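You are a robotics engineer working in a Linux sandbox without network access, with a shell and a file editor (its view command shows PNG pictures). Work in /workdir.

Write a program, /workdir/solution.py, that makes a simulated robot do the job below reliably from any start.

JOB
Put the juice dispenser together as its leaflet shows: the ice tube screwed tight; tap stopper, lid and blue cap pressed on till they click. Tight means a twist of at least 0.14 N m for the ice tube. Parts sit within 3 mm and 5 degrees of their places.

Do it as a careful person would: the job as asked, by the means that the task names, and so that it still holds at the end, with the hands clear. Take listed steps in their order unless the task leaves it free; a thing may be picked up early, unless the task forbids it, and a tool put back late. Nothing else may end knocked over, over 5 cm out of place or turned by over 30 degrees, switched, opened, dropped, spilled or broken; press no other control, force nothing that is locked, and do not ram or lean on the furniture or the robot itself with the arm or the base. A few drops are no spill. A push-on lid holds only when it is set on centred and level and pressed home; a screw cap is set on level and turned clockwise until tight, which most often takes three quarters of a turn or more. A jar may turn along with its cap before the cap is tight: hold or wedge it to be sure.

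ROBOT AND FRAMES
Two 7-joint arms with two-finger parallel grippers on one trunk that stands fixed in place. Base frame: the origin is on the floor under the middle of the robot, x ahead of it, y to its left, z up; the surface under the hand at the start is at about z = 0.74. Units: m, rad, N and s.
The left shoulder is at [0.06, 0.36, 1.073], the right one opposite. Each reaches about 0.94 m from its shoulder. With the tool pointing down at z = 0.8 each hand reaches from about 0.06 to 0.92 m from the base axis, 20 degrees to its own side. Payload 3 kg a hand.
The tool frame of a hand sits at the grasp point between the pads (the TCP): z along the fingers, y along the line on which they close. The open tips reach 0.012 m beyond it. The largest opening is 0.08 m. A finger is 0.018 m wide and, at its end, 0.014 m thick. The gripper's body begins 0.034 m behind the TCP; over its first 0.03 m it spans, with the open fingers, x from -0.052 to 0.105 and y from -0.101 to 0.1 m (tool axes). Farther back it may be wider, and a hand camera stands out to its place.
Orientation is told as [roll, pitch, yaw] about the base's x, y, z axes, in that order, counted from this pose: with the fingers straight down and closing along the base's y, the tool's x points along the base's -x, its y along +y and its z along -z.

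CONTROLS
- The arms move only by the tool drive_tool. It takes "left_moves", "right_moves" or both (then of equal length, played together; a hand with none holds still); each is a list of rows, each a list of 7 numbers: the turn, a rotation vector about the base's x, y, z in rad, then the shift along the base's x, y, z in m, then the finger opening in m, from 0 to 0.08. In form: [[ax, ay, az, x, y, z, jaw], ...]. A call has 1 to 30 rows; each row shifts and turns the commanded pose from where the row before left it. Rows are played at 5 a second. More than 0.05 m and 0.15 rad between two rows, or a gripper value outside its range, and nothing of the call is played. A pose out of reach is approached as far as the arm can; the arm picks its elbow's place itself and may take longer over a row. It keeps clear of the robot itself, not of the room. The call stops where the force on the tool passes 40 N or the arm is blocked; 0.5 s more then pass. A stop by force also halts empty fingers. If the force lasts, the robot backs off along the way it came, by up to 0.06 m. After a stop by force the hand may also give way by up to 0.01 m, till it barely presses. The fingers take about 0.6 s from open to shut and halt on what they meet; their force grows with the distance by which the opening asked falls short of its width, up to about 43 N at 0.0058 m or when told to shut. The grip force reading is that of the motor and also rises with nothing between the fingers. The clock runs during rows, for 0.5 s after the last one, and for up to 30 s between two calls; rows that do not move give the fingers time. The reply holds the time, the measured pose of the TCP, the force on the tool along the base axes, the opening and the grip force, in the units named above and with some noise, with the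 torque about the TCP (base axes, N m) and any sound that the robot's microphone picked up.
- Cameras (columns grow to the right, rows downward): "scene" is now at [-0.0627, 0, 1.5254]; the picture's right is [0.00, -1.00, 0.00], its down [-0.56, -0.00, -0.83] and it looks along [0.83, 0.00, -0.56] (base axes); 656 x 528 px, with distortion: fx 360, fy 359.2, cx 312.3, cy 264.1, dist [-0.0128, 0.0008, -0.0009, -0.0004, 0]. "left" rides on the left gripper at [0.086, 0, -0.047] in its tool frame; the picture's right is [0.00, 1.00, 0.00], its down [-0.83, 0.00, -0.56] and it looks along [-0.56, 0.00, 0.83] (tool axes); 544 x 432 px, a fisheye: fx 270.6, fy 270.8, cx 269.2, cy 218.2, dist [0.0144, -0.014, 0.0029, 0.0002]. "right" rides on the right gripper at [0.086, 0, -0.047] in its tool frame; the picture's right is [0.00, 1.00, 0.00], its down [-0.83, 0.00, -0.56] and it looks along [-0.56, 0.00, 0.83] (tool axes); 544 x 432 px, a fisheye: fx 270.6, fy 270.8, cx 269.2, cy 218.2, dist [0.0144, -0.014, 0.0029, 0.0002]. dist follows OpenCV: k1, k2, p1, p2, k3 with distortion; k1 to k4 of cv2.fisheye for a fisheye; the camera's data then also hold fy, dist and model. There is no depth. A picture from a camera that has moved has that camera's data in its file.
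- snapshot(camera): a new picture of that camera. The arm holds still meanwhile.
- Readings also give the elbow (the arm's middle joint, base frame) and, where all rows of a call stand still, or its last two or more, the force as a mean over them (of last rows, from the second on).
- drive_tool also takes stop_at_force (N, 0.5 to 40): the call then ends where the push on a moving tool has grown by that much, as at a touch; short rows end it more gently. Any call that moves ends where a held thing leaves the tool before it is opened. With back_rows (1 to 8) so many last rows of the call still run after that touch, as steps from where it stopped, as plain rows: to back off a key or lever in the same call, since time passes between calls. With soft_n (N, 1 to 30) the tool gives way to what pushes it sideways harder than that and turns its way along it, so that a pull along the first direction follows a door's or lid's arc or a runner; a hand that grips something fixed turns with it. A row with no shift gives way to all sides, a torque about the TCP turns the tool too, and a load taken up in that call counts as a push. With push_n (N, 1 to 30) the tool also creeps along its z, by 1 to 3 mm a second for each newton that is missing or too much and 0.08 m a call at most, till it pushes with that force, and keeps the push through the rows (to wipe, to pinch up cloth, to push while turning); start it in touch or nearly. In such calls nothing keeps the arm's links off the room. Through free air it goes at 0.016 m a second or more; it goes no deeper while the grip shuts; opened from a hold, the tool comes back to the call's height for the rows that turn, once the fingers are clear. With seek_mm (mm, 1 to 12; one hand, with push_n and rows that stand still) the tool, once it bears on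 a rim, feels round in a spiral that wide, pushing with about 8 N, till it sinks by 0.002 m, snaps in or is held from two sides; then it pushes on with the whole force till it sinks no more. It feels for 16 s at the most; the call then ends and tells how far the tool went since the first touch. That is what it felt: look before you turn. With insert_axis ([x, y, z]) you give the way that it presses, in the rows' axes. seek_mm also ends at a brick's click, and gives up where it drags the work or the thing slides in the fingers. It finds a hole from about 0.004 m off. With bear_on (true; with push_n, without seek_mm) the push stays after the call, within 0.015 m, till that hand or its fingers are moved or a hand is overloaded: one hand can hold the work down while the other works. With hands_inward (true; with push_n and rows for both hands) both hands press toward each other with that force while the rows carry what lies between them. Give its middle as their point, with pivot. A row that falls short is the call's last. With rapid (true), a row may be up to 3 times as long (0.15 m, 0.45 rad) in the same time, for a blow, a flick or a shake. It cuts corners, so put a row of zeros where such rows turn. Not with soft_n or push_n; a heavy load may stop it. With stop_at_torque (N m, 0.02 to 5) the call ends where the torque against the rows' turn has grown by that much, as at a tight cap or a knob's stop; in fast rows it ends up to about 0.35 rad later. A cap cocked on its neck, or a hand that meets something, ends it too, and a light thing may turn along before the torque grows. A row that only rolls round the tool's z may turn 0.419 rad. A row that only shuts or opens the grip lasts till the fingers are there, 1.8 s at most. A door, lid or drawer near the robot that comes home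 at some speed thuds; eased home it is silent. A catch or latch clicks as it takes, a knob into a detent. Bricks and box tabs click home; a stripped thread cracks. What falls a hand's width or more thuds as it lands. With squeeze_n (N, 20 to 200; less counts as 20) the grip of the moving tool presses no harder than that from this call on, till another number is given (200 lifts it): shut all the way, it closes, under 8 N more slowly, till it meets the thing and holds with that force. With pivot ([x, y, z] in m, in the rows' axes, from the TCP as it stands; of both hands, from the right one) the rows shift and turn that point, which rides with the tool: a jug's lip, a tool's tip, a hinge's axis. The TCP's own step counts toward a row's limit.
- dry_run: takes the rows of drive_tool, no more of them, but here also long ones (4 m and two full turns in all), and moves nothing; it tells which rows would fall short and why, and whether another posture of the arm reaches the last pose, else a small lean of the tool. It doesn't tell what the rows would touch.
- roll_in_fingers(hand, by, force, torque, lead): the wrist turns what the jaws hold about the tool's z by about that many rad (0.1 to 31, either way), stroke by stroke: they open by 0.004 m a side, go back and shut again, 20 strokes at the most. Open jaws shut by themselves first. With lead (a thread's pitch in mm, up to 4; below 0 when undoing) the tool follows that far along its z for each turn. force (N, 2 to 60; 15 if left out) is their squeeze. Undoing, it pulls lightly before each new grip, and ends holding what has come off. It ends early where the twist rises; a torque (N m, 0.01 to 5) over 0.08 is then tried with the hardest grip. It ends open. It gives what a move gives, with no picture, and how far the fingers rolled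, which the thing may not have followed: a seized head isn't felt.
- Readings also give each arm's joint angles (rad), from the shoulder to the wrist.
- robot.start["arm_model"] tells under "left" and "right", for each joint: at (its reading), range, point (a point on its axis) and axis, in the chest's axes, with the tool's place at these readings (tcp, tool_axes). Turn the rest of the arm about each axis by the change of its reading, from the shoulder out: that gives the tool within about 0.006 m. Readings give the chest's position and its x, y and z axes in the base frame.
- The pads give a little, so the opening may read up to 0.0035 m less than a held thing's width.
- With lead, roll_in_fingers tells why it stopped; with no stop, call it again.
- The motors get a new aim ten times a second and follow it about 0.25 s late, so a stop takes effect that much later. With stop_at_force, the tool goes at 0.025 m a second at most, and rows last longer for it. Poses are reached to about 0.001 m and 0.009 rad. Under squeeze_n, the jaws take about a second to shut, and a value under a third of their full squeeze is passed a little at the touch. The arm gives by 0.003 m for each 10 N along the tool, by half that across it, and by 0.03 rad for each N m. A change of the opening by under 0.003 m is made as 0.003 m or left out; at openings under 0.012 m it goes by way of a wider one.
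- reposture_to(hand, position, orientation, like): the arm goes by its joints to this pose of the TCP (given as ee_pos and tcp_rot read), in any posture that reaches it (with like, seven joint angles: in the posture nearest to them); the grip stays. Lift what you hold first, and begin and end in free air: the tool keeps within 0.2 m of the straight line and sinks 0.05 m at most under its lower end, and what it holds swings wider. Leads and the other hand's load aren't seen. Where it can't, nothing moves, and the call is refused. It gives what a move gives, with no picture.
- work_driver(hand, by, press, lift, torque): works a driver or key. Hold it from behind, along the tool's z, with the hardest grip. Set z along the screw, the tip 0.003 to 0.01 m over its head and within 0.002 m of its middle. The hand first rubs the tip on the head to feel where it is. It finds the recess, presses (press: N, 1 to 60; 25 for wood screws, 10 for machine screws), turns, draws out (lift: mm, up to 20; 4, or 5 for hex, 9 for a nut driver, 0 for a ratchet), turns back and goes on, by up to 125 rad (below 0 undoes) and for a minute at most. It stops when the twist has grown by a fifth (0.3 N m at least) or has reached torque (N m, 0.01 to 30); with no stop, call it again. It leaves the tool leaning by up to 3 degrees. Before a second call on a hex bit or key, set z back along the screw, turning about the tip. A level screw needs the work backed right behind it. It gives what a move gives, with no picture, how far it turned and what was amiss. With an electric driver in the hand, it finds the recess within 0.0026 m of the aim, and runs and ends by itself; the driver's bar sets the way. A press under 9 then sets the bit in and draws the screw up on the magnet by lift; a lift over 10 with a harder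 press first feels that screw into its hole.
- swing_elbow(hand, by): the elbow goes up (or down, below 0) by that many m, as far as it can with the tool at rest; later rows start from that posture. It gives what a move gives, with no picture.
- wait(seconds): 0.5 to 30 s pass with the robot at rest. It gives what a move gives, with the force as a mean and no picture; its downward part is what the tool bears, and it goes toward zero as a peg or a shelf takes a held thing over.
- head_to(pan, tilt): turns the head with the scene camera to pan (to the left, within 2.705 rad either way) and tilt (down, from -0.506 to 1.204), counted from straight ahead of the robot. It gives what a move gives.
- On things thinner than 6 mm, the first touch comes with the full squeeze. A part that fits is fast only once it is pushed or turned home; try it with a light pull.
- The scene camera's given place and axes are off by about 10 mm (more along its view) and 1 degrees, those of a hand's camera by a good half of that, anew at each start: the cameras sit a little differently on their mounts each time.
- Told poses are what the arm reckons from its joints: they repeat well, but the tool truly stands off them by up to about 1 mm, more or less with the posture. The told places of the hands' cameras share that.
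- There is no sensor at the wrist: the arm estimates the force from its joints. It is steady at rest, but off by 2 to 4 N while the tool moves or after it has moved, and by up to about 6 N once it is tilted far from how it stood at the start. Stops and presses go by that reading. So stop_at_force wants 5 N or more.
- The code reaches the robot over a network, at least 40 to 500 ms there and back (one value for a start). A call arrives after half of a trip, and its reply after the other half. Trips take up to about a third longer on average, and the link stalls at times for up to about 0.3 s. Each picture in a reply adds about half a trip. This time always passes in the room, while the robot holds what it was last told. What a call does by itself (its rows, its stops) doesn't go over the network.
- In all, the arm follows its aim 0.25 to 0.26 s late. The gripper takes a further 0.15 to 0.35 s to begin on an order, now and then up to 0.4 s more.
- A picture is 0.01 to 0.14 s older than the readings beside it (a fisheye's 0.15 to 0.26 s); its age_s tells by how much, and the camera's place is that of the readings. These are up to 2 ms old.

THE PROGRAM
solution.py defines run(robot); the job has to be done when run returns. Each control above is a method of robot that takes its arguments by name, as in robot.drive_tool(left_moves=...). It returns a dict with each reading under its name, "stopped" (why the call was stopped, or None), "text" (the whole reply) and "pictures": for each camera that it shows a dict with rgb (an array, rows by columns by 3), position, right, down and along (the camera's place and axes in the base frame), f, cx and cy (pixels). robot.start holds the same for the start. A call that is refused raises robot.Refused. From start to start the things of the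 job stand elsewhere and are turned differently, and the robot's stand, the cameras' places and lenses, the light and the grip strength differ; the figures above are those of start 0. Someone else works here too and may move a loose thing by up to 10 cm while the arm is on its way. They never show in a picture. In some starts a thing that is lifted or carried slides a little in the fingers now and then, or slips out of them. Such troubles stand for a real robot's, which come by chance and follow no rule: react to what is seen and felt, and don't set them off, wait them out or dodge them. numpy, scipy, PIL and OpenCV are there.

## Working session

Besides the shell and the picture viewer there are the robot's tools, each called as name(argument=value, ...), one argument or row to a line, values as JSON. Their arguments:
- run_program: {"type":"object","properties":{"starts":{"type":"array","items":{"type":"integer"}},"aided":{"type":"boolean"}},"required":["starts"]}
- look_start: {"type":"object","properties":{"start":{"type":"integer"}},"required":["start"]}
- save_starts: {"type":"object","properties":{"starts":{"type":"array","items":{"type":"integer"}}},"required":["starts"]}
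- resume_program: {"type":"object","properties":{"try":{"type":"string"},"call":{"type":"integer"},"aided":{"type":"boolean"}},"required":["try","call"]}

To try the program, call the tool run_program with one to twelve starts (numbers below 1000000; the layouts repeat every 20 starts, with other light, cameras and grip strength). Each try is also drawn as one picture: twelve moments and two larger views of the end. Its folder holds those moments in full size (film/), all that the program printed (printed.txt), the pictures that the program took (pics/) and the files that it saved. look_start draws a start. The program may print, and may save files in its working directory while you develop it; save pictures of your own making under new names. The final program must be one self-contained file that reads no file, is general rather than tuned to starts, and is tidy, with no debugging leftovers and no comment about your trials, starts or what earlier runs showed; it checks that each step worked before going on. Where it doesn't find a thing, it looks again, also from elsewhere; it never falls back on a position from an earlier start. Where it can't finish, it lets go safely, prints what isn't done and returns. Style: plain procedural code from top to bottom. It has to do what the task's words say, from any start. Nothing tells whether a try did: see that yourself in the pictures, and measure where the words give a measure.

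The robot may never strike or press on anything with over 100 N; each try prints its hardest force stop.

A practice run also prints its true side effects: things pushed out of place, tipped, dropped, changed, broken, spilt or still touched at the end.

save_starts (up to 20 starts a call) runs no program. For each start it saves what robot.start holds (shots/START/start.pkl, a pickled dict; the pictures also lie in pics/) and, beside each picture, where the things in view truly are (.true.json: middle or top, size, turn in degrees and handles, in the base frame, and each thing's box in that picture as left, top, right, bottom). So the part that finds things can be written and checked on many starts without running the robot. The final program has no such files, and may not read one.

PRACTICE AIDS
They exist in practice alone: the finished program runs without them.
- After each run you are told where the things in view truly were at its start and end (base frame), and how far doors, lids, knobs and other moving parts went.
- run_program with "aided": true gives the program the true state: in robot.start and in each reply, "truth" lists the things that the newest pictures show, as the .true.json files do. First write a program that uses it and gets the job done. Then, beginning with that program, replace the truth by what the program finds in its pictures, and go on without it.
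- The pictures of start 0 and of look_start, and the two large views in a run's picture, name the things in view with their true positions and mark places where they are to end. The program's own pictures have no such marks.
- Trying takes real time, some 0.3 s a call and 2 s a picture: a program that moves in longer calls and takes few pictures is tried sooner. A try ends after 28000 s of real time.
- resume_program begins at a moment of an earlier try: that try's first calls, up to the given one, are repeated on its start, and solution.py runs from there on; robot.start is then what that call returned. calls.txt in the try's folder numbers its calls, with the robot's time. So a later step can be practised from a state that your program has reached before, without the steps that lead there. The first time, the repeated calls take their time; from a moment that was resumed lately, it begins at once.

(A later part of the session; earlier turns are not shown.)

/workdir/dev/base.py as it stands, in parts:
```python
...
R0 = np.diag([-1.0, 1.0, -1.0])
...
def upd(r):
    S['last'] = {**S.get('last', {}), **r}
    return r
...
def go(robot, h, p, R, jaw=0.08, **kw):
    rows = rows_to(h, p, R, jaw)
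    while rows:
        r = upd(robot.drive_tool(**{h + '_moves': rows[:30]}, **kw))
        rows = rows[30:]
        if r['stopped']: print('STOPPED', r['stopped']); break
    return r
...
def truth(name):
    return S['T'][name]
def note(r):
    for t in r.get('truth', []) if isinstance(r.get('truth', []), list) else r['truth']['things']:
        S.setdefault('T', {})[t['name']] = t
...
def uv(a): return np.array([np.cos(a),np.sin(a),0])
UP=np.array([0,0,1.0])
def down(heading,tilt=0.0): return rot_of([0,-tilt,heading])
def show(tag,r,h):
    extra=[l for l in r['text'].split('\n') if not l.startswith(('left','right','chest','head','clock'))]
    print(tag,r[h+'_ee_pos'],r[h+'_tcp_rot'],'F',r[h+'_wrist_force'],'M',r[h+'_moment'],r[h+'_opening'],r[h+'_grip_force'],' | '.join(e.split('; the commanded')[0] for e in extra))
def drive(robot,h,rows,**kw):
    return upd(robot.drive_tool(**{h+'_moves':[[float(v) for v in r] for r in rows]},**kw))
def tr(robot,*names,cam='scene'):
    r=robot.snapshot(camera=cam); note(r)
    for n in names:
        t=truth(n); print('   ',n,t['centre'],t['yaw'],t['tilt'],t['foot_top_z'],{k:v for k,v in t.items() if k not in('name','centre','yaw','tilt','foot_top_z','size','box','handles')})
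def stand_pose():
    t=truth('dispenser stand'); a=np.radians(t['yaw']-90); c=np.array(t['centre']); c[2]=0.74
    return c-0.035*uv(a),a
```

```bash
cd /workdir; cat $(ls -d runs/* | tail -1)/printed.txt | cut -c1-420 | sed 's/ {}//' | grep -v err | head -32
```

```text
    ice tube [0.528, 0.12, 0.938] -81.0 0 [0.854, 1.022]
press [0.5285, 0.1202, 1.01] [-0.002, 0.007, -0.005] F [0.0, -0.9, 4.4] M [0.25, 0.24, 0.0] 0.0395 39.9 
push [0.5285, 0.1202, 1.01] [-0.002, 0.007, -0.005] F [0.0, -0.9, 4.4] M [0.25, 0.24, 0.0] 0.0395 39.9 
roll [0.5269, 0.1194, 1.0075] [0.002, -0.003, -3.002] F [2.3, 0.7, -0.8] M [0.01, 0.15, 0.02] 0.0605 0.1 fingers rolled: 3.002 | strokes: 2
['stopped', 'text', 'clock', 'chest position', 'chest axes', 'head pan, tilt', 'fingers rolled', 'strokes', 'truth', 'pictures']
    ice tube [0.528, 0.119, 0.937] 107.0 0 [0.853, 1.021]
    dispenser tank [0.505, 0.119, 0.912] -90.0 0 [0.845, 0.98]
    dispenser stand [0.493, 0.119, 0.808] -88.0 0 [0.74, 0.877]
roll [0.5281, 0.1187, 1.0068] [-0.005, 0.002, -2.866] F [0.7, 0.0, -1.0] M [-0.04, 0.27, -0.06] 0.0605 0.0 fingers rolled: 3.002 | strokes: 3
['stopped', 'text', 'clock', 'chest position', 'chest axes', 'head pan, tilt', 'fingers rolled', 'strokes', 'truth', 'pictures']
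    ice tube [0.528, 0.119, 0.936] -65.0 0 [0.852, 1.02]
    dispenser tank [0.505, 0.119, 0.912] -90.0 0 [0.845, 0.98]
    dispenser stand [0.493, 0.119, 0.808] -88.0 0 [0.74, 0.877]
roll [0.5282, 0.119, 1.0063] [-0.002, 0.014, -2.73] F [-0.8, -1.3, -2.1] M [0.2, -0.1, -0.05] 0.0605 0.1 fingers rolled: 3.002 | strokes: 3
['stopped', 'text', 'clock', 'chest position', 'chest axes', 'head pan, tilt', 'fingers rolled', 'strokes', 'truth', 'pictures']
    ice tube [0.528, 0.119, 0.935] 123.0 0 [0.851, 1.019]
    dispenser tank [0.505, 0.119, 0.912] -90.0 0 [0.845, 0.98]
    dispenser stand [0.493, 0.119, 0.808] -88.0 0 [0.74, 0.877]
roll [0.5276, 0.1185, 1.006] [0.0, 0.011, -2.238] F [-0.2, 0.7, -0.6] M [0.03, 0.02, -0.08] 0.0598 0.0 fingers rolled: 3.456 | strokes: 3 | stopped: the twist at the wrist rose to the torque asked for
    ice tube [0.528, 0.12, 0.934] -78.0 0 [0.85, 1.018]
    dispenser tank [0.505, 0.119, 0.912] -87.0 0 [0.845, 0.98]
    dispenser stand [0.493, 0.119, 0.808] -88.0 0 [0.74, 0.877]
shut [0.5639, -0.132, 0.7749] [0.002, 0.0, 0.497] F [-0.3, 0.2, -0.4] M [0.15, -0.14, 0.09] 0.0552 39.7 
lift [0.5641, -0.1328, 0.8354] [0.002, 0.002, 0.496] F [0.0, 1.6, -1.9] M [-0.02, 0.1, 0.07] 0.0552 40.4 
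    dispenser lid [0.564, -0.132, 0.82] -89.0 0 [0.805, 0.835]
    dispenser lid [0.529, 0.121, 1.039] -88.0 0 [1.024, 1.054]
touch [0.5277, 0.1203, 1.003] [0.002, -0.002, 0.503] F [-0.1, 1.9, 1.6] M [-0.19, 0.08, 0.08] 0.0552 40.1 stopped in row 28 (right hand): the force on the tool changed by as much as was asked
    dispenser lid [0.528, 0.121, 0.987] -88.0 0 [0.972, 1.002]
press [0.528, 0.121, 1.0016] [0.002, -0.01, 0.503] F [-2.7, -5.0, 28.0] M [-0.07, 0.03, 0.17] 0.0552 39.9 heard: snap
    dispenser lid [0.529, 0.121, 0.986] -88.0 0 [0.971, 1.001]
    dispenser tank [0.506, 0.12, 0.912] -87.0 0 [0.845, 0.98]
open [0.5284, 0.1206, 1.0017] [0.002, -0.012, 0.503] F [0.5, 2.0, 1.2] M [-0.21, 0.23, 0.12] 0.08 0.1 
```

```bash
cd /workdir; cat dev/base.py dev/aided.py > solution.py; cat >> solution.py <<'E'
def run(robot):
    upd(robot.start); note(robot.start); h='right'
    go(robot,'left',[0.45,0.5,1.1],R0)
    c,a=stand_pose()
    go(robot,h,c+0.16*uv(a)+0.25*UP,down(0,0.4))
    for th in (20,25,30,35,40):
        R=down(0,np.radians(th)); tr(robot,'dispenser stand'); c,a=stand_pose()
        go(robot,h,c+0.13*uv(a)+0.06*UP,R); go(robot,h,c+0.13*uv(a)+0.06*UP,R)
        r=drive(robot,h,[[0,0,0,0,0,-0.002,0.08]]*13,stop_at_force=6); print(th,'down to',round(r[h+'_ee_pos'][2]-0.74,4),bool(r['stopped']))
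        if r['stopped']: drive(robot,h,[[0,0,0,0,0,0.003,0.08]])
        r=drive(robot,h,[[0,0,0,0.002,0,0,0.08]]*28,stop_at_force=5); x=r[h+'_ee_pos']
        tr(robot,'dispenser stand'); c,a=stand_pose()
        print(th,'in to',round(c[0]-x[0],4),x,bool(r['stopped']))
        go(robot,h,c+0.13*uv(a)+0.06*UP,R)
    R=down(0,np.radians(40)); go(robot,h,c+0.16*uv(a)+0.06*UP,R)
    for th in (45,40,35,30):
        R=down(0,np.radians(th)); go(robot,h,c+0.16*uv(a)+0.06*UP,R)
        r=drive(robot,h,[[0,0,0,0,0,-0.002,0.08]]*26,stop_at_force=6); print(th,'down to',round(r[h+'_ee_pos'][2]-0.74,4),bool(r['stopped']))
        go(robot,h,c+0.16*uv(a)+0.06*UP,R)
    go(robot,h,c+0.16*uv(a)+0.26*UP,R)
E
```

```text
(no output)
```

run_program(
  starts=[0],
  aided=true,
)

```text
start 0: the program ran to its end; ended at 60 s after 52 calls; force stops 0; side effects: jd stand is still touched; picture: runs/011_start0/film.png
truly, at the start (base frame, m): dispenser stand middle [0.761, 0.157, 0.808], turned 82.0 degrees; drip cup middle [0.653, -0.084, 0.754], turned -92.0 degrees; drip grid middle [0.652, -0.179, 0.773], turned -92.0 degrees; dispenser tank middle [0.757, 0.461, 0.811], turned -91.0 degrees; tap stopper middle [0.721, -0.146, 0.759], turned -92.0 degrees; ice tube middle [0.818, 0.339, 0.828], turned -91.0 degrees; dispenser lid middle [0.81, -0.106, 0.759], turned -92.0 degrees; ice tube cap middle [0.768, -0.228, 0.753], turned -92.0 degrees; dispenser parts tray middle [0.74, -0.152, 0.754], turned -92.0 degrees; dispenser tank tray middle [0.735, 0.421, 0.747], turned -91.0 degrees
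truly, at the end (base frame, m): dispenser stand middle [0.761, 0.157, 0.808], turned 82.0 degrees; drip cup middle [0.653, -0.084, 0.754], turned -92.0 degrees; drip grid middle [0.652, -0.179, 0.773], turned -92.0 degrees; dispenser tank middle [0.757, 0.461, 0.811], turned -91.0 degrees; tap stopper middle [0.721, -0.146, 0.759], turned -92.0 degrees; ice tube middle [0.818, 0.339, 0.828], turned -91.0 degrees; dispenser lid middle [0.81, -0.106, 0.759], turned -92.0 degrees; ice tube cap middle [0.768, -0.228, 0.753], turned -92.0 degrees; dispenser parts tray middle [0.74, -0.152, 0.754], turned -92.0 degrees; dispenser leaflet middle [1.037, 0.221, 0.873], turned -97.0 degrees; dispenser tank tray middle [0.735, 0.421, 0.747], turned -91.0 degrees
    dispenser stand [0.761, 0.157, 0.808] 82.0 0 [0.74, 0.877] {}
20 down to 0.2458 False
    dispenser stand [0.761, 0.157, 0.808] 82.0 0 [0.74, 0.877] {}
20 in to -0.0875 [0.8138, 0.0311, 0.985] False
    dispenser stand [0.761, 0.157, 0.808] 82.0 0 [0.74, 0.877] {}
25 down to 0.196 False
    dispenser stand [0.761, 0.157, 0.808] 82.0 0 [0.74, 0.877] {}
25 in to -0.0905 [0.8168, 0.0421, 0.9363] False
    dispenser stand [0.761, 0.157, 0.808] 82.0 0 [0.74, 0.877] {}
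30 down to 0.1594 False
    dispenser stand [0.761, 0.157, 0.808] 82.0 0 [0.74, 0.877] {}
30 in to -0.0924 [0.8187, 0.0467, 0.9003] False
    dispenser stand [0.761, 0.157, 0.808] 82.0 0 [0.74, 0.877] {}
35 down to 0.1249 False
    dispenser stand [0.761, 0.157, 0.808] 82.0 0 [0.74, 0.877] {}
35 in to -0.0926 [0.8189, 0.0524, 0.8652] False
    dispenser stand [0.761, 0.157, 0.808] 82.0 0 [0.74, 0.877] {}
40 down to 0.1087 True
    dispenser stand [0.761, 0.157, 0.808] 82.0 0 [0.74, 0.877] {}
40 in to -0.0925 [0.8188, 0.0575, 0.8518] False
45 down to 0.1096 True
40 down to 0.1091 True
35 down to 0.1091 True
30 down to 0.1091 True
```

run_program(
  starts=[3],
  aided=true,
)

```text
start 3: the program ran to its end; ended at 103 s after 51 calls; force stops 0; side effects: none; picture: runs/012_start3/film.png
truly, at the start (base frame, m): dispenser stand middle [0.58, 0.116, 0.808], turned -90.0 degrees; drip cup middle [0.447, -0.052, 0.754], turned -85.0 degrees; drip grid middle [0.457, -0.146, 0.773], turned -85.0 degrees; dispenser tank middle [0.552, 0.469, 0.811], turned -88.0 degrees; tap stopper middle [0.522, -0.106, 0.759], turned -85.0 degrees; ice tube middle [0.618, 0.351, 0.828], turned -88.0 degrees; dispenser lid middle [0.606, -0.055, 0.759], turned -85.0 degrees; ice tube cap middle [0.579, -0.181, 0.753], turned -85.0 degrees; dispenser parts tray middle [0.542, -0.109, 0.754], turned -85.0 degrees; dispenser tank tray middle [0.531, 0.428, 0.747], turned -88.0 degrees; dispenser leaflet middle [0.849, 0.141, 0.873], turned -81.0 degrees
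truly, at the end (base frame, m): dispenser stand middle [0.581, 0.117, 0.808], turned -90.0 degrees; drip cup middle [0.447, -0.052, 0.754], turned -85.0 degrees; drip grid middle [0.457, -0.146, 0.773], turned -85.0 degrees; dispenser tank middle [0.552, 0.469, 0.811], turned -88.0 degrees; tap stopper middle [0.522, -0.106, 0.759], turned -85.0 degrees; ice tube middle [0.618, 0.351, 0.828], turned -88.0 degrees; dispenser lid middle [0.606, -0.055, 0.759], turned -85.0 degrees; ice tube cap middle [0.579, -0.181, 0.753], turned -85.0 degrees; dispenser parts tray middle [0.542, -0.109, 0.754], turned -85.0 degrees; dispenser tank tray middle [0.531, 0.428, 0.747], turned -88.0 degrees; dispenser leaflet middle [0.849, 0.141, 0.873], turned -81.0 degrees
    dispenser stand [0.58, 0.116, 0.808] -90.0 0 [0.74, 0.877] {}
20 down to 0.0341 False
    dispenser stand [0.581, 0.116, 0.808] -90.0 0 [0.74, 0.877] {}
20 in to 0.1026 [0.5134, 0.1155, 0.775] True
    dispenser stand [0.581, 0.116, 0.808] -90.0 0 [0.74, 0.877] {}
25 down to 0.0338 False
    dispenser stand [0.581, 0.117, 0.808] -90.0 0 [0.74, 0.877] {}
25 in to 0.0973 [0.5187, 0.117, 0.7745] True
    dispenser stand [0.581, 0.117, 0.808] -90.0 0 [0.74, 0.877] {}
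30 down to 0.0343 False
    dispenser stand [0.581, 0.117, 0.808] -90.0 0 [0.74, 0.877] {}
30 in to 0.0917 [0.5243, 0.1172, 0.7741] True
    dispenser stand [0.581, 0.117, 0.808] -90.0 0 [0.74, 0.877] {}
35 down to 0.0341 False
    dispenser stand [0.581, 0.117, 0.808] -90.0 0 [0.74, 0.877] {}
35 in to 0.0851 [0.5309, 0.1178, 0.775] True
    dispenser stand [0.581, 0.117, 0.808] -90.0 0 [0.74, 0.877] {}
40 down to 0.0343 False
    dispenser stand [0.581, 0.117, 0.808] -90.0 0 [0.74, 0.877] {}
40 in to 0.0789 [0.5371, 0.1174, 0.7745] True
45 down to 0.0325 True
40 down to 0.024 True
35 down to 0.0155 True
30 down to 0.0152 True
```

```bash
cd /workdir; cat dev/base.py dev/aided.py > solution.py; cat >> solution.py <<'E'
def run(robot):
    upd(robot.start); note(robot.start); h='left'
    r=robot.dry_run(right_moves=[[0,0,0,0.1,0,0,0.08]]); print({k:v for k,v in r.items() if k!='truth'})
    r=robot.dry_run(right_moves=[[0,0,0,0.1,0,0,0.08],[0,0,0,0.7,0,0,0.08],[0,0,0,-0.7,0,0,0.08]]); print({k:v for k,v in r.items() if k!='truth'})
    r=robot.dry_run(right_moves=[[0,0,0,-0.3,0,-0.1,0.08],[0,0,-3,0,0,0,0.08]]); print({k:v for k,v in r.items() if k!='truth'})
    r=upd(robot.roll_in_fingers(hand=h,by=20.0,force=20,torque=0.2,lead=2)); show('roll',r,h)
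    tr(robot,'ice tube','dispenser tank','dispenser stand')
    for tq in (0.3,0.4,0.5,0.65,0.8,1.0,1.3):
        r=upd(robot.roll_in_fingers(hand=h,by=1.5,force=20,torque=tq,lead=2)); show('roll %s'%tq,r,h)
        r=robot.snapshot(camera='scene'); note(r); print([(truth(n)['yaw'],truth(n)['foot_top_z'][0]) for n in ('ice tube','dispenser tank','dispenser stand')])
E
```

```text
(no output)
```

resume_program(
  try="009_start1",
  call=134,
  aided=true,
)

```text
start 1: the program ran to its end; ended at 344 s after 19 calls; force stops 0; side effects: none; picture: runs/013_start1/film.png
truly, at the start (base frame, m): dispenser stand middle [0.493, 0.116, 0.808], turned 63.0 degrees; drip cup middle [0.406, -0.119, 0.754], turned -89.0 degrees; drip grid middle [0.41, -0.214, 0.773], turned -89.0 degrees; dispenser tank middle [0.497, 0.427, 0.811], turned -81.0 degrees; tap stopper middle [0.477, -0.177, 0.759], turned -89.0 degrees; ice tube middle [0.578, 0.318, 0.828], turned -81.0 degrees; dispenser lid middle [0.564, -0.132, 0.759], turned -89.0 degrees; ice tube cap middle [0.529, -0.256, 0.753], turned -89.0 degrees; dispenser leaflet middle [0.783, 0.066, 0.873], turned -89.0 degrees; dispenser parts tray middle [0.498, -0.181, 0.754], turned -89.0 degrees; ripe mango bottle middle [0.585, -0.56, 0.814], turned -40.0 degrees; dispenser tank tray middle [0.482, 0.384, 0.747], turned -81.0 degrees; green mango bottle middle [0.745, -0.56, 0.814], turned 10.0 degrees; green mango bottle middle [0.585, -0.645, 0.814], turned -15.0 degrees
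truly, at the end (base frame, m): dispenser stand middle [0.495, 0.134, 0.808], turned -108.0 degrees; drip cup middle [0.435, 0.152, 0.762], turned -109.0 degrees; drip grid middle [0.435, 0.151, 0.771], turned -109.0 degrees; dispenser tank middle [0.506, 0.13, 0.912], turned -110.0 degrees; tap stopper middle [0.437, 0.155, 0.882], turned -107.0 degrees; ice tube middle [0.528, 0.122, 0.934], turned -102.0 degrees; dispenser lid middle [0.564, -0.132, 0.759], turned -89.0 degrees; ice tube cap middle [0.529, -0.256, 0.753], turned -89.0 degrees; dispenser parts tray middle [0.498, -0.181, 0.754], turned -89.0 degrees; dispenser leaflet middle [0.783, 0.066, 0.873], turned -89.0 degrees; ripe mango bottle middle [0.585, -0.56, 0.814], turned -40.0 degrees; dispenser tank tray middle [0.482, 0.384, 0.747], turned -81.0 degrees; green mango bottle middle [0.585, -0.645, 0.814], turned -15.0 degrees
e arm reaches the last pose)', 'right hand would fall short': 'row 2, 3 (row 2: the arm is stretched; short by 0.348 m and 0.0 rad; another posture of the arm reaches the last pose)', 'pictures': {}}
{'stopped': None, 'text': "right hand would fall short: row 1, 2 (row 1: the arm would meet the robot's body; short by 0.208 m and 0.0 rad; no clear posture reaches the last pose from here)", 'right hand would fall short': "row 1, 2 (row 1: the arm would meet the robot's body; short by 0.208 m and 0.0 rad; no clear posture reaches the last pose from here)", 'pictures': {}}
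roll [0.5273, 0.1189, 1.0076] [-0.007, 0.002, -2.091] F [1.8, 0.2, -0.1] M [0.03, 0.32, -0.1] 0.0608 0.2 fingers rolled: 12.514 | strokes: 6 | stopped: the twist at the wrist rose to the torque asked for
    ice tube [0.528, 0.121, 0.934] -78.0 0 [0.85, 1.018] {}
    dispenser tank [0.505, 0.12, 0.912] -86.0 0 [0.845, 0.98] {}
    dispenser stand [0.493, 0.119, 0.808] -89.0 0 [0.74, 0.877] {}
roll 0.3 [0.5263, 0.1189, 1.0079] [-0.002, 0.004, -2.358] F [0.3, -0.8, -1.4] M [0.05, 0.04, -0.05] 0.061 0.0 fingers rolled: 0.035 | strokes: 2 | stopped: the twist at the wrist rose to the torque asked for
[(-81.0, 0.85), (-89.0, 0.845), (-90.0, 0.74)]
roll 0.4 [0.5259, 0.1199, 1.0087] [-0.002, 0.0, -2.894] F [1.7, 0.7, -0.5] M [-0.04, 0.22, -0.14] 0.0606 0.1 fingers rolled: 0.314 | strokes: 2 | stopped: the twist at the wrist rose to the torque asked for
[(-84.0, 0.85), (-92.0, 0.845), (-91.0, 0.74)]
roll 0.5 [0.527, 0.1208, 1.0095] [-0.002, 0.0, 2.713] F [1.2, 0.2, 0.9] M [-0.1, 0.22, -0.07] 0.0606 0.1 fingers rolled: 1.1 | strokes: 3 | stopped: the twist at the wrist rose to the torque asked for
[(-86.0, 0.85), (-94.0, 0.845), (-93.0, 0.74)]
roll 0.65 [0.5275, 0.1216, 1.012] [-0.002, 0.014, -3.1] F [0.5, 1.1, -0.8] M [-0.22, 0.14, -0.01] 0.0795 0.2 fingers rolled: 1.501 | strokes: 3
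[(-102.0, 0.85), (-110.0, 0.845), (-108.0, 0.74)]
roll 0.8 [0.5276, 0.1228, 1.0118] [0.0, 0.009, 2.744] F [1.0, -0.3, -0.5] M [-0.11, 0.13, -0.01] 0.0603 0.1 fingers rolled: 1.501 | strokes: 2
[(-102.0, 0.85), (-110.0, 0.845), (-108.0, 0.74)]
roll 1.0 [0.5276, 0.1226, 1.0114] [0.004, 0.005, -2.939] F [0.4, 0.4, -0.8] M [-0.1, 0.0, -0.13] 0.0606 0.1 fingers rolled: 1.501 | strokes: 2
[(-102.0, 0.85), (-110.0, 0.845), (-108.0, 0.74)]
roll 1.3 [0.5279, 0.1225, 1.0113] [0.0, 0.007, 2.906] F [0.1, 0.0, -0.4] M [0.01, -0.08, 0.04] 0.0598 0.0 fingers rolled: 1.501 | strokes: 2
[(-102.0, 0.85), (-110.0, 0.845), (-108.0, 0.74)]
```

```bash
cd /workdir; cat $(ls -d runs/* | tail -1)/printed.txt | cut -c1-900 | head -8
```

```text
{'stopped': None, 'text': 'every row is in reach', 'every row is in reach': '', 'pictures': {}}
{'stopped': None, 'text': 'right hand would fall short: row 2, 3 (row 2: the arm is stretched; short by 0.348 m and 0.0 rad; another posture of the arm reaches the last pose)', 'right hand would fall short': 'row 2, 3 (row 2: the arm is stretched; short by 0.348 m and 0.0 rad; another posture of the arm reaches the last pose)', 'pictures': {}}
{'stopped': None, 'text': "right hand would fall short: row 1, 2 (row 1: the arm would meet the robot's body; short by 0.208 m and 0.0 rad; no clear posture reaches the last pose from here)", 'right hand would fall short': "row 1, 2 (row 1: the arm would meet the robot's body; short by 0.208 m and 0.0 rad; no clear posture reaches the last pose from here)", 'pictures': {}}
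roll [0.5273, 0.1189, 1.0076] [-0.007, 0.002, -2.091] F [1.8, 0.2, -0.1] M [0.03, 0.32, -0.1] 0.0608 0.2 fingers rolled: 12.514 | strokes: 6 | stopped: the twist at the wrist rose to the torque asked for
    ice tube [0.528, 0.121, 0.934] -78.0 0 [0.85, 1.018] {}
    dispenser tank [0.505, 0.12, 0.912] -86.0 0 [0.845, 0.98] {}
    dispenser stand [0.493, 0.119, 0.808] -89.0 0 [0.74, 0.877] {}
roll 0.3 [0.5263, 0.1189, 1.0079] [-0.002, 0.004, -2.358] F [0.3, -0.8, -1.4] M [0.05, 0.04, -0.05] 0.061 0.0 fingers rolled: 0.035 | strokes: 2 | stopped: the twist at the wrist rose to the torque asked for
```

```bash
cd /workdir; ls; ls dev runs shots | head -100; cat dev/base.py; cat dev/aided.py
```

```text
dev
pics
runs
shots
solution.py
start0
dev:
a.png
aided.py
b.png
ba.py
base.py
c.png
cams.py
d.png
geo.py
sheet.py
sheet0.png
sheet1.png
sheet2.png
sheet3.png
tab.py
view.py
vis.py

runs:
002_start1
003_start7
004_start3
005_start3
006_start3
007_start1
008_start1
009_start1
010_start1
011_start0
012_start3
013_start1

shots:
0
1
10
11
12
13
14
15
16
17
18
19
2
3
4
5
6
7
8
9
import numpy as np, cv2, json, pickle
from scipy.spatial.transform import Rotation as Rot
R0 = np.diag([-1.0, 1.0, -1.0])
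CAM_P = np.array([0.086, 0, -0.047])
S = {}
def rot_of(rpy): return Rot.from_euler('xyz', rpy).as_matrix() @ R0
def rpy_of(R): return Rot.from_matrix(R @ R0.T).as_euler('xyz')
def pose(h):
    r = S['last']
    return np.array(r[h + '_ee_pos']), rot_of(r[h + '_tcp_rot'])
def upd(r):
    S['last'] = {**S.get('last', {}), **r}
    return r
def rows_to(h, p, R, jaw, step=0.045, turn=0.14):
    p0, Ra = pose(h)
    rv = Rot.from_matrix(R @ Ra.T).as_rotvec()
    d = np.asarray(p) - p0
    n = int(max(1, np.ceil(np.linalg.norm(d) / step), np.ceil(np.linalg.norm(rv) / turn)))
    return [[*map(float, rv / n), *map(float, d / n), float(jaw)]] * n
def go(robot, h, p, R, jaw=0.08, **kw):
    rows = rows_to(h, p, R, jaw)
    while rows:
        r = upd(robot.drive_tool(**{h + '_moves': rows[:30]}, **kw))
        rows = rows[30:]
        if r['stopped']: print('STOPPED', r['stopped']); break
    return r
def cam_pose(target, dist, yaw, elev):
    """tool pose so that the camera looks at target from dist, heading yaw, elev = angle below horizontal"""
    pitch = -(np.pi / 2 - elev - np.radians(34.3))
    R = rot_of([0, pitch, yaw])
    al = R @ np.array([-0.563, 0, 0.826])
    c = np.asarray(target) - dist * al
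    return c - R @ CAM_P, R
def truth(name):
    return S['T'][name]
def note(r):
    for t in r.get('truth', []) if isinstance(r.get('truth', []), list) else r['truth']['things']:
        S.setdefault('T', {})[t['name']] = t
def rz(a): return Rot.from_rotvec([0,0,a]).as_matrix()
def uv(a): return np.array([np.cos(a),np.sin(a),0])
UP=np.array([0,0,1.0])
def down(heading,tilt=0.0): return rot_of([0,-tilt,heading])
def show(tag,r,h):
    extra=[l for l in r['text'].split('\n') if not l.startswith(('left','right','chest','head','clock'))]
    print(tag,r[h+'_ee_pos'],r[h+'_tcp_rot'],'F',r[h+'_wrist_force'],'M',r[h+'_moment'],r[h+'_opening'],r[h+'_grip_force'],' | '.join(e.split('; the commanded')[0] for e in extra))
def drive(robot,h,rows,**kw):
    return upd(robot.drive_tool(**{h+'_moves':[[float(v) for v in r] for r in rows]},**kw))
def tr(robot,*names,cam='scene'):
    r=robot.snapshot(camera=cam); note(r)
    for n in names:
        t=truth(n); print('   ',n,t['centre'],t['yaw'],t['tilt'],t['foot_top_z'],{k:v for k,v in t.items() if k not in('name','centre','yaw','tilt','foot_top_z','size','box','handles')})
def stand_pose():
    t=truth('dispenser stand'); a=np.radians(t['yaw']-90); c=np.array(t['centre']); c[2]=0.74
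    return c-0.035*uv(a),a
Z=0.74
def fine(robot,h,p,R,jaw):
    go(robot,h,p,R,jaw)
    for k in range(2):
        e=np.asarray(p)-pose(h)[0]
        print('      err',(e*1000).round(1),(Rot.from_matrix(R@pose(h)[1].T).as_rotvec()*1000).round())
        if np.linalg.norm(e)<0.0004: break
        go(robot,h,p,R,jaw)
def top(name):
    t=truth(name); return np.array([*t['centre'][:2],t['foot_top_z'][1]])
def snap(robot,h): note(upd(robot.snapshot(camera=h)))
def turn_stand(robot):
    h='left'; c,a=stand_pose(); turn=(np.pi-a+np.pi)%(2*np.pi)-np.pi
    hd=-turn if turn>0 else -np.pi-turn
    g=c+0.069*uv(a)
    go(robot,h,pose(h)[0],down(hd/2),0.05)
    go(robot,h,g+0.22*UP,down(hd),0.05); snap(robot,h)
    fine(robot,h,g+0.129*UP,down(hd),0.05)
    show('shut',drive(robot,h,[[0,0,0,0,0,0,0]]),h); snap(robot,h)
    show('lift',drive(robot,h,[[0,0,0,0,0,0.004,0]]*3+[[0]*7]*2),h)
    tr(robot,'dispenser stand')
    mid=c+0.035*uv(a); p,R=pose(h); pv=mid-p; pv[2]=0
    show('turn',drive(robot,h,[[0,0,turn/30,0,0,0,0]]*30,pivot=list(map(float,pv))),h)
    tr(robot,'dispenser stand')
    show('lower',drive(robot,h,[[0,0,0,0,0,-0.004,0]]*3),h)
    show('open',drive(robot,h,[[0,0,0,0,0,0,0.05]]),h)
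    show('up',drive(robot,h,[[0,0,0,0,0,0.04,0.05]]*4),h)
    tr(robot,'dispenser stand')
    go(robot,h,[0.4,0.4,1.1],down((hd+turn)/2)); go(robot,h,[0.4,0.5,1.1],R0)
def pick(robot,h,g,R,jaw,sq):
    go(robot,h,[g[0],g[1],max(g[2]+0.1,pose(h)[0][2])],R,jaw)
    go(robot,h,g+0.06*UP,R,jaw); snap(robot,h)
    fine(robot,h,g,R,jaw); snap(robot,h)
    show('shut',drive(robot,h,[[0]*7],squeeze_n=sq),h)
    show('lift',go(robot,h,g+0.06*UP,R,0),h); snap(robot,h)
def touch(robot,h,d,f=6):
    n=int(np.ceil(d/0.002))
    r=drive(robot,h,[[0,0,0,0,0,-d/n,0]]*n,stop_at_force=f); show('touch',r,h); return r
def press(robot,h,f,n=10,jaw=0,**kw):
    r=drive(robot,h,[[0,0,0,0,0,0,jaw]]*n,push_n=f,insert_axis=[0,0,-1],**kw); show('press',r,h); return r
def in_ring(robot,name,dz,seat):
    h='right'; th=np.radians(22)
    pick(robot,h,top(name)+dz*UP,down(0,th),0.08,20); tr(robot,name,cam=h)
    c,a=stand_pose(); R=down(a-np.pi*np.sign(a),th); g=c+0.097*uv(a)+(seat+dz)*UP
    go(robot,h,g+0.03*uv(a)+0.035*UP,R,0); snap(robot,h)
    fine(robot,h,g+0.012*UP,R,0); tr(robot,name,cam=h)
    touch(robot,h,0.016); tr(robot,name,cam=h)
    show('open',drive(robot,h,[[0,0,0,0,0,0,0.078]]),h)
    go(robot,h,g+0.03*uv(a)+0.03*UP,R); go(robot,h,g+0.03*uv(a)+0.1*UP,R); tr(robot,name,'dispenser stand',cam=h)
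def tank(robot):
    h='left'; t=truth('dispenser tank'); b=np.radians(t['yaw']-90); k=np.array([*t['centre'][:2],0.744])-0.0235*uv(b)
    hd=b-np.pi*np.sign(b); R=down(hd)@Rot.from_rotvec([0.052,0,0]).as_matrix(); print(R[:,2], 'should lean to the axis')
    off=0.0597*uv(hd+np.pi/2)+0.122*UP
    pick(robot,h,k+off,R,0.03,200); tr(robot,'dispenser tank',cam=h)
    go(robot,h,k+off+0.2*UP,R,0)
    c,a=stand_pose(); Q=rz(a-b); g=c+0.104*UP+Q@off
    go(robot,h,g+0.1*UP,Q@R,0); go(robot,h,g+0.045*UP,Q@R,0); tr(robot,'dispenser tank','dispenser stand',cam=h)
    fine(robot,h,g+0.03*UP,Q@R,0)
    touch(robot,h,0.036); tr(robot,'dispenser tank','dispenser stand',cam=h)
    show('open',drive(robot,h,[[0,0,0,0,0,0,0.03]]),h)
    go(robot,h,g+0.08*UP,Q@R,0.03); tr(robot,'dispenser tank','dispenser stand',cam=h)
    go(robot,h,[0.4,0.5,1.1],R0)
def stopper(robot):
    h='right'; th=np.radians(18); name='tap stopper'
    pick(robot,h,top(name)-0.001*UP,down(0,th),0.05,200); tr(robot,name,cam=h)
    c,a=stand_pose(); R=down(a-np.pi*np.sign(a),th); g=c+0.097*uv(a)+0.1555*UP
    p,_=pose(h); go(robot,h,[p[0],p[1],0.94],R,0)
    go(robot,h,g+0.04*uv(a)+0.045*UP,R,0); snap(robot,h)
    fine(robot,h,g+0.022*UP,R,0); tr(robot,name,cam=h)
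    touch(robot,h,0.024); tr(robot,name,cam=h)
    press(robot,h,28,15); tr(robot,name,'dispenser tank',cam=h)
    show('open',drive(robot,h,[[0,0,0,0,0,0,0.05]]),h)
    go(robot,h,g+0.03*uv(a)+0.05*UP,R); tr(robot,name,'dispenser tank',cam=h)
    go(robot,h,[0.4,-0.3,1.0],R0)
def tube(robot):
    h='left'; name='ice tube'; R=R0
    pick(robot,h,top(name)-0.012*UP,R,0.07,200); tr(robot,name,cam=h)
    c,a=stand_pose(); g=c+(0.108+0.156)*UP
    p,_=pose(h); go(robot,h,[p[0],p[1],g[2]+0.16],R,0); go(robot,h,g+0.16*UP,R,0); snap(robot,h)
    fine(robot,h,g+0.02*UP,R,0); tr(robot,name,cam=h)
    touch(robot,h,0.022); tr(robot,name,cam=h)
def run(robot):
    upd(robot.start); note(robot.start)
    go(robot,'right',[0.45,-0.3,1.05],R0)
    turn_stand(robot)
    in_ring(robot,'drip cup',0.002,0.032)
    in_ring(robot,'drip grid',0.006,0.036)
    go(robot,'right',[0.4,-0.3,0.95],R0)
    tank(robot); stopper(robot); tube(robot)
```

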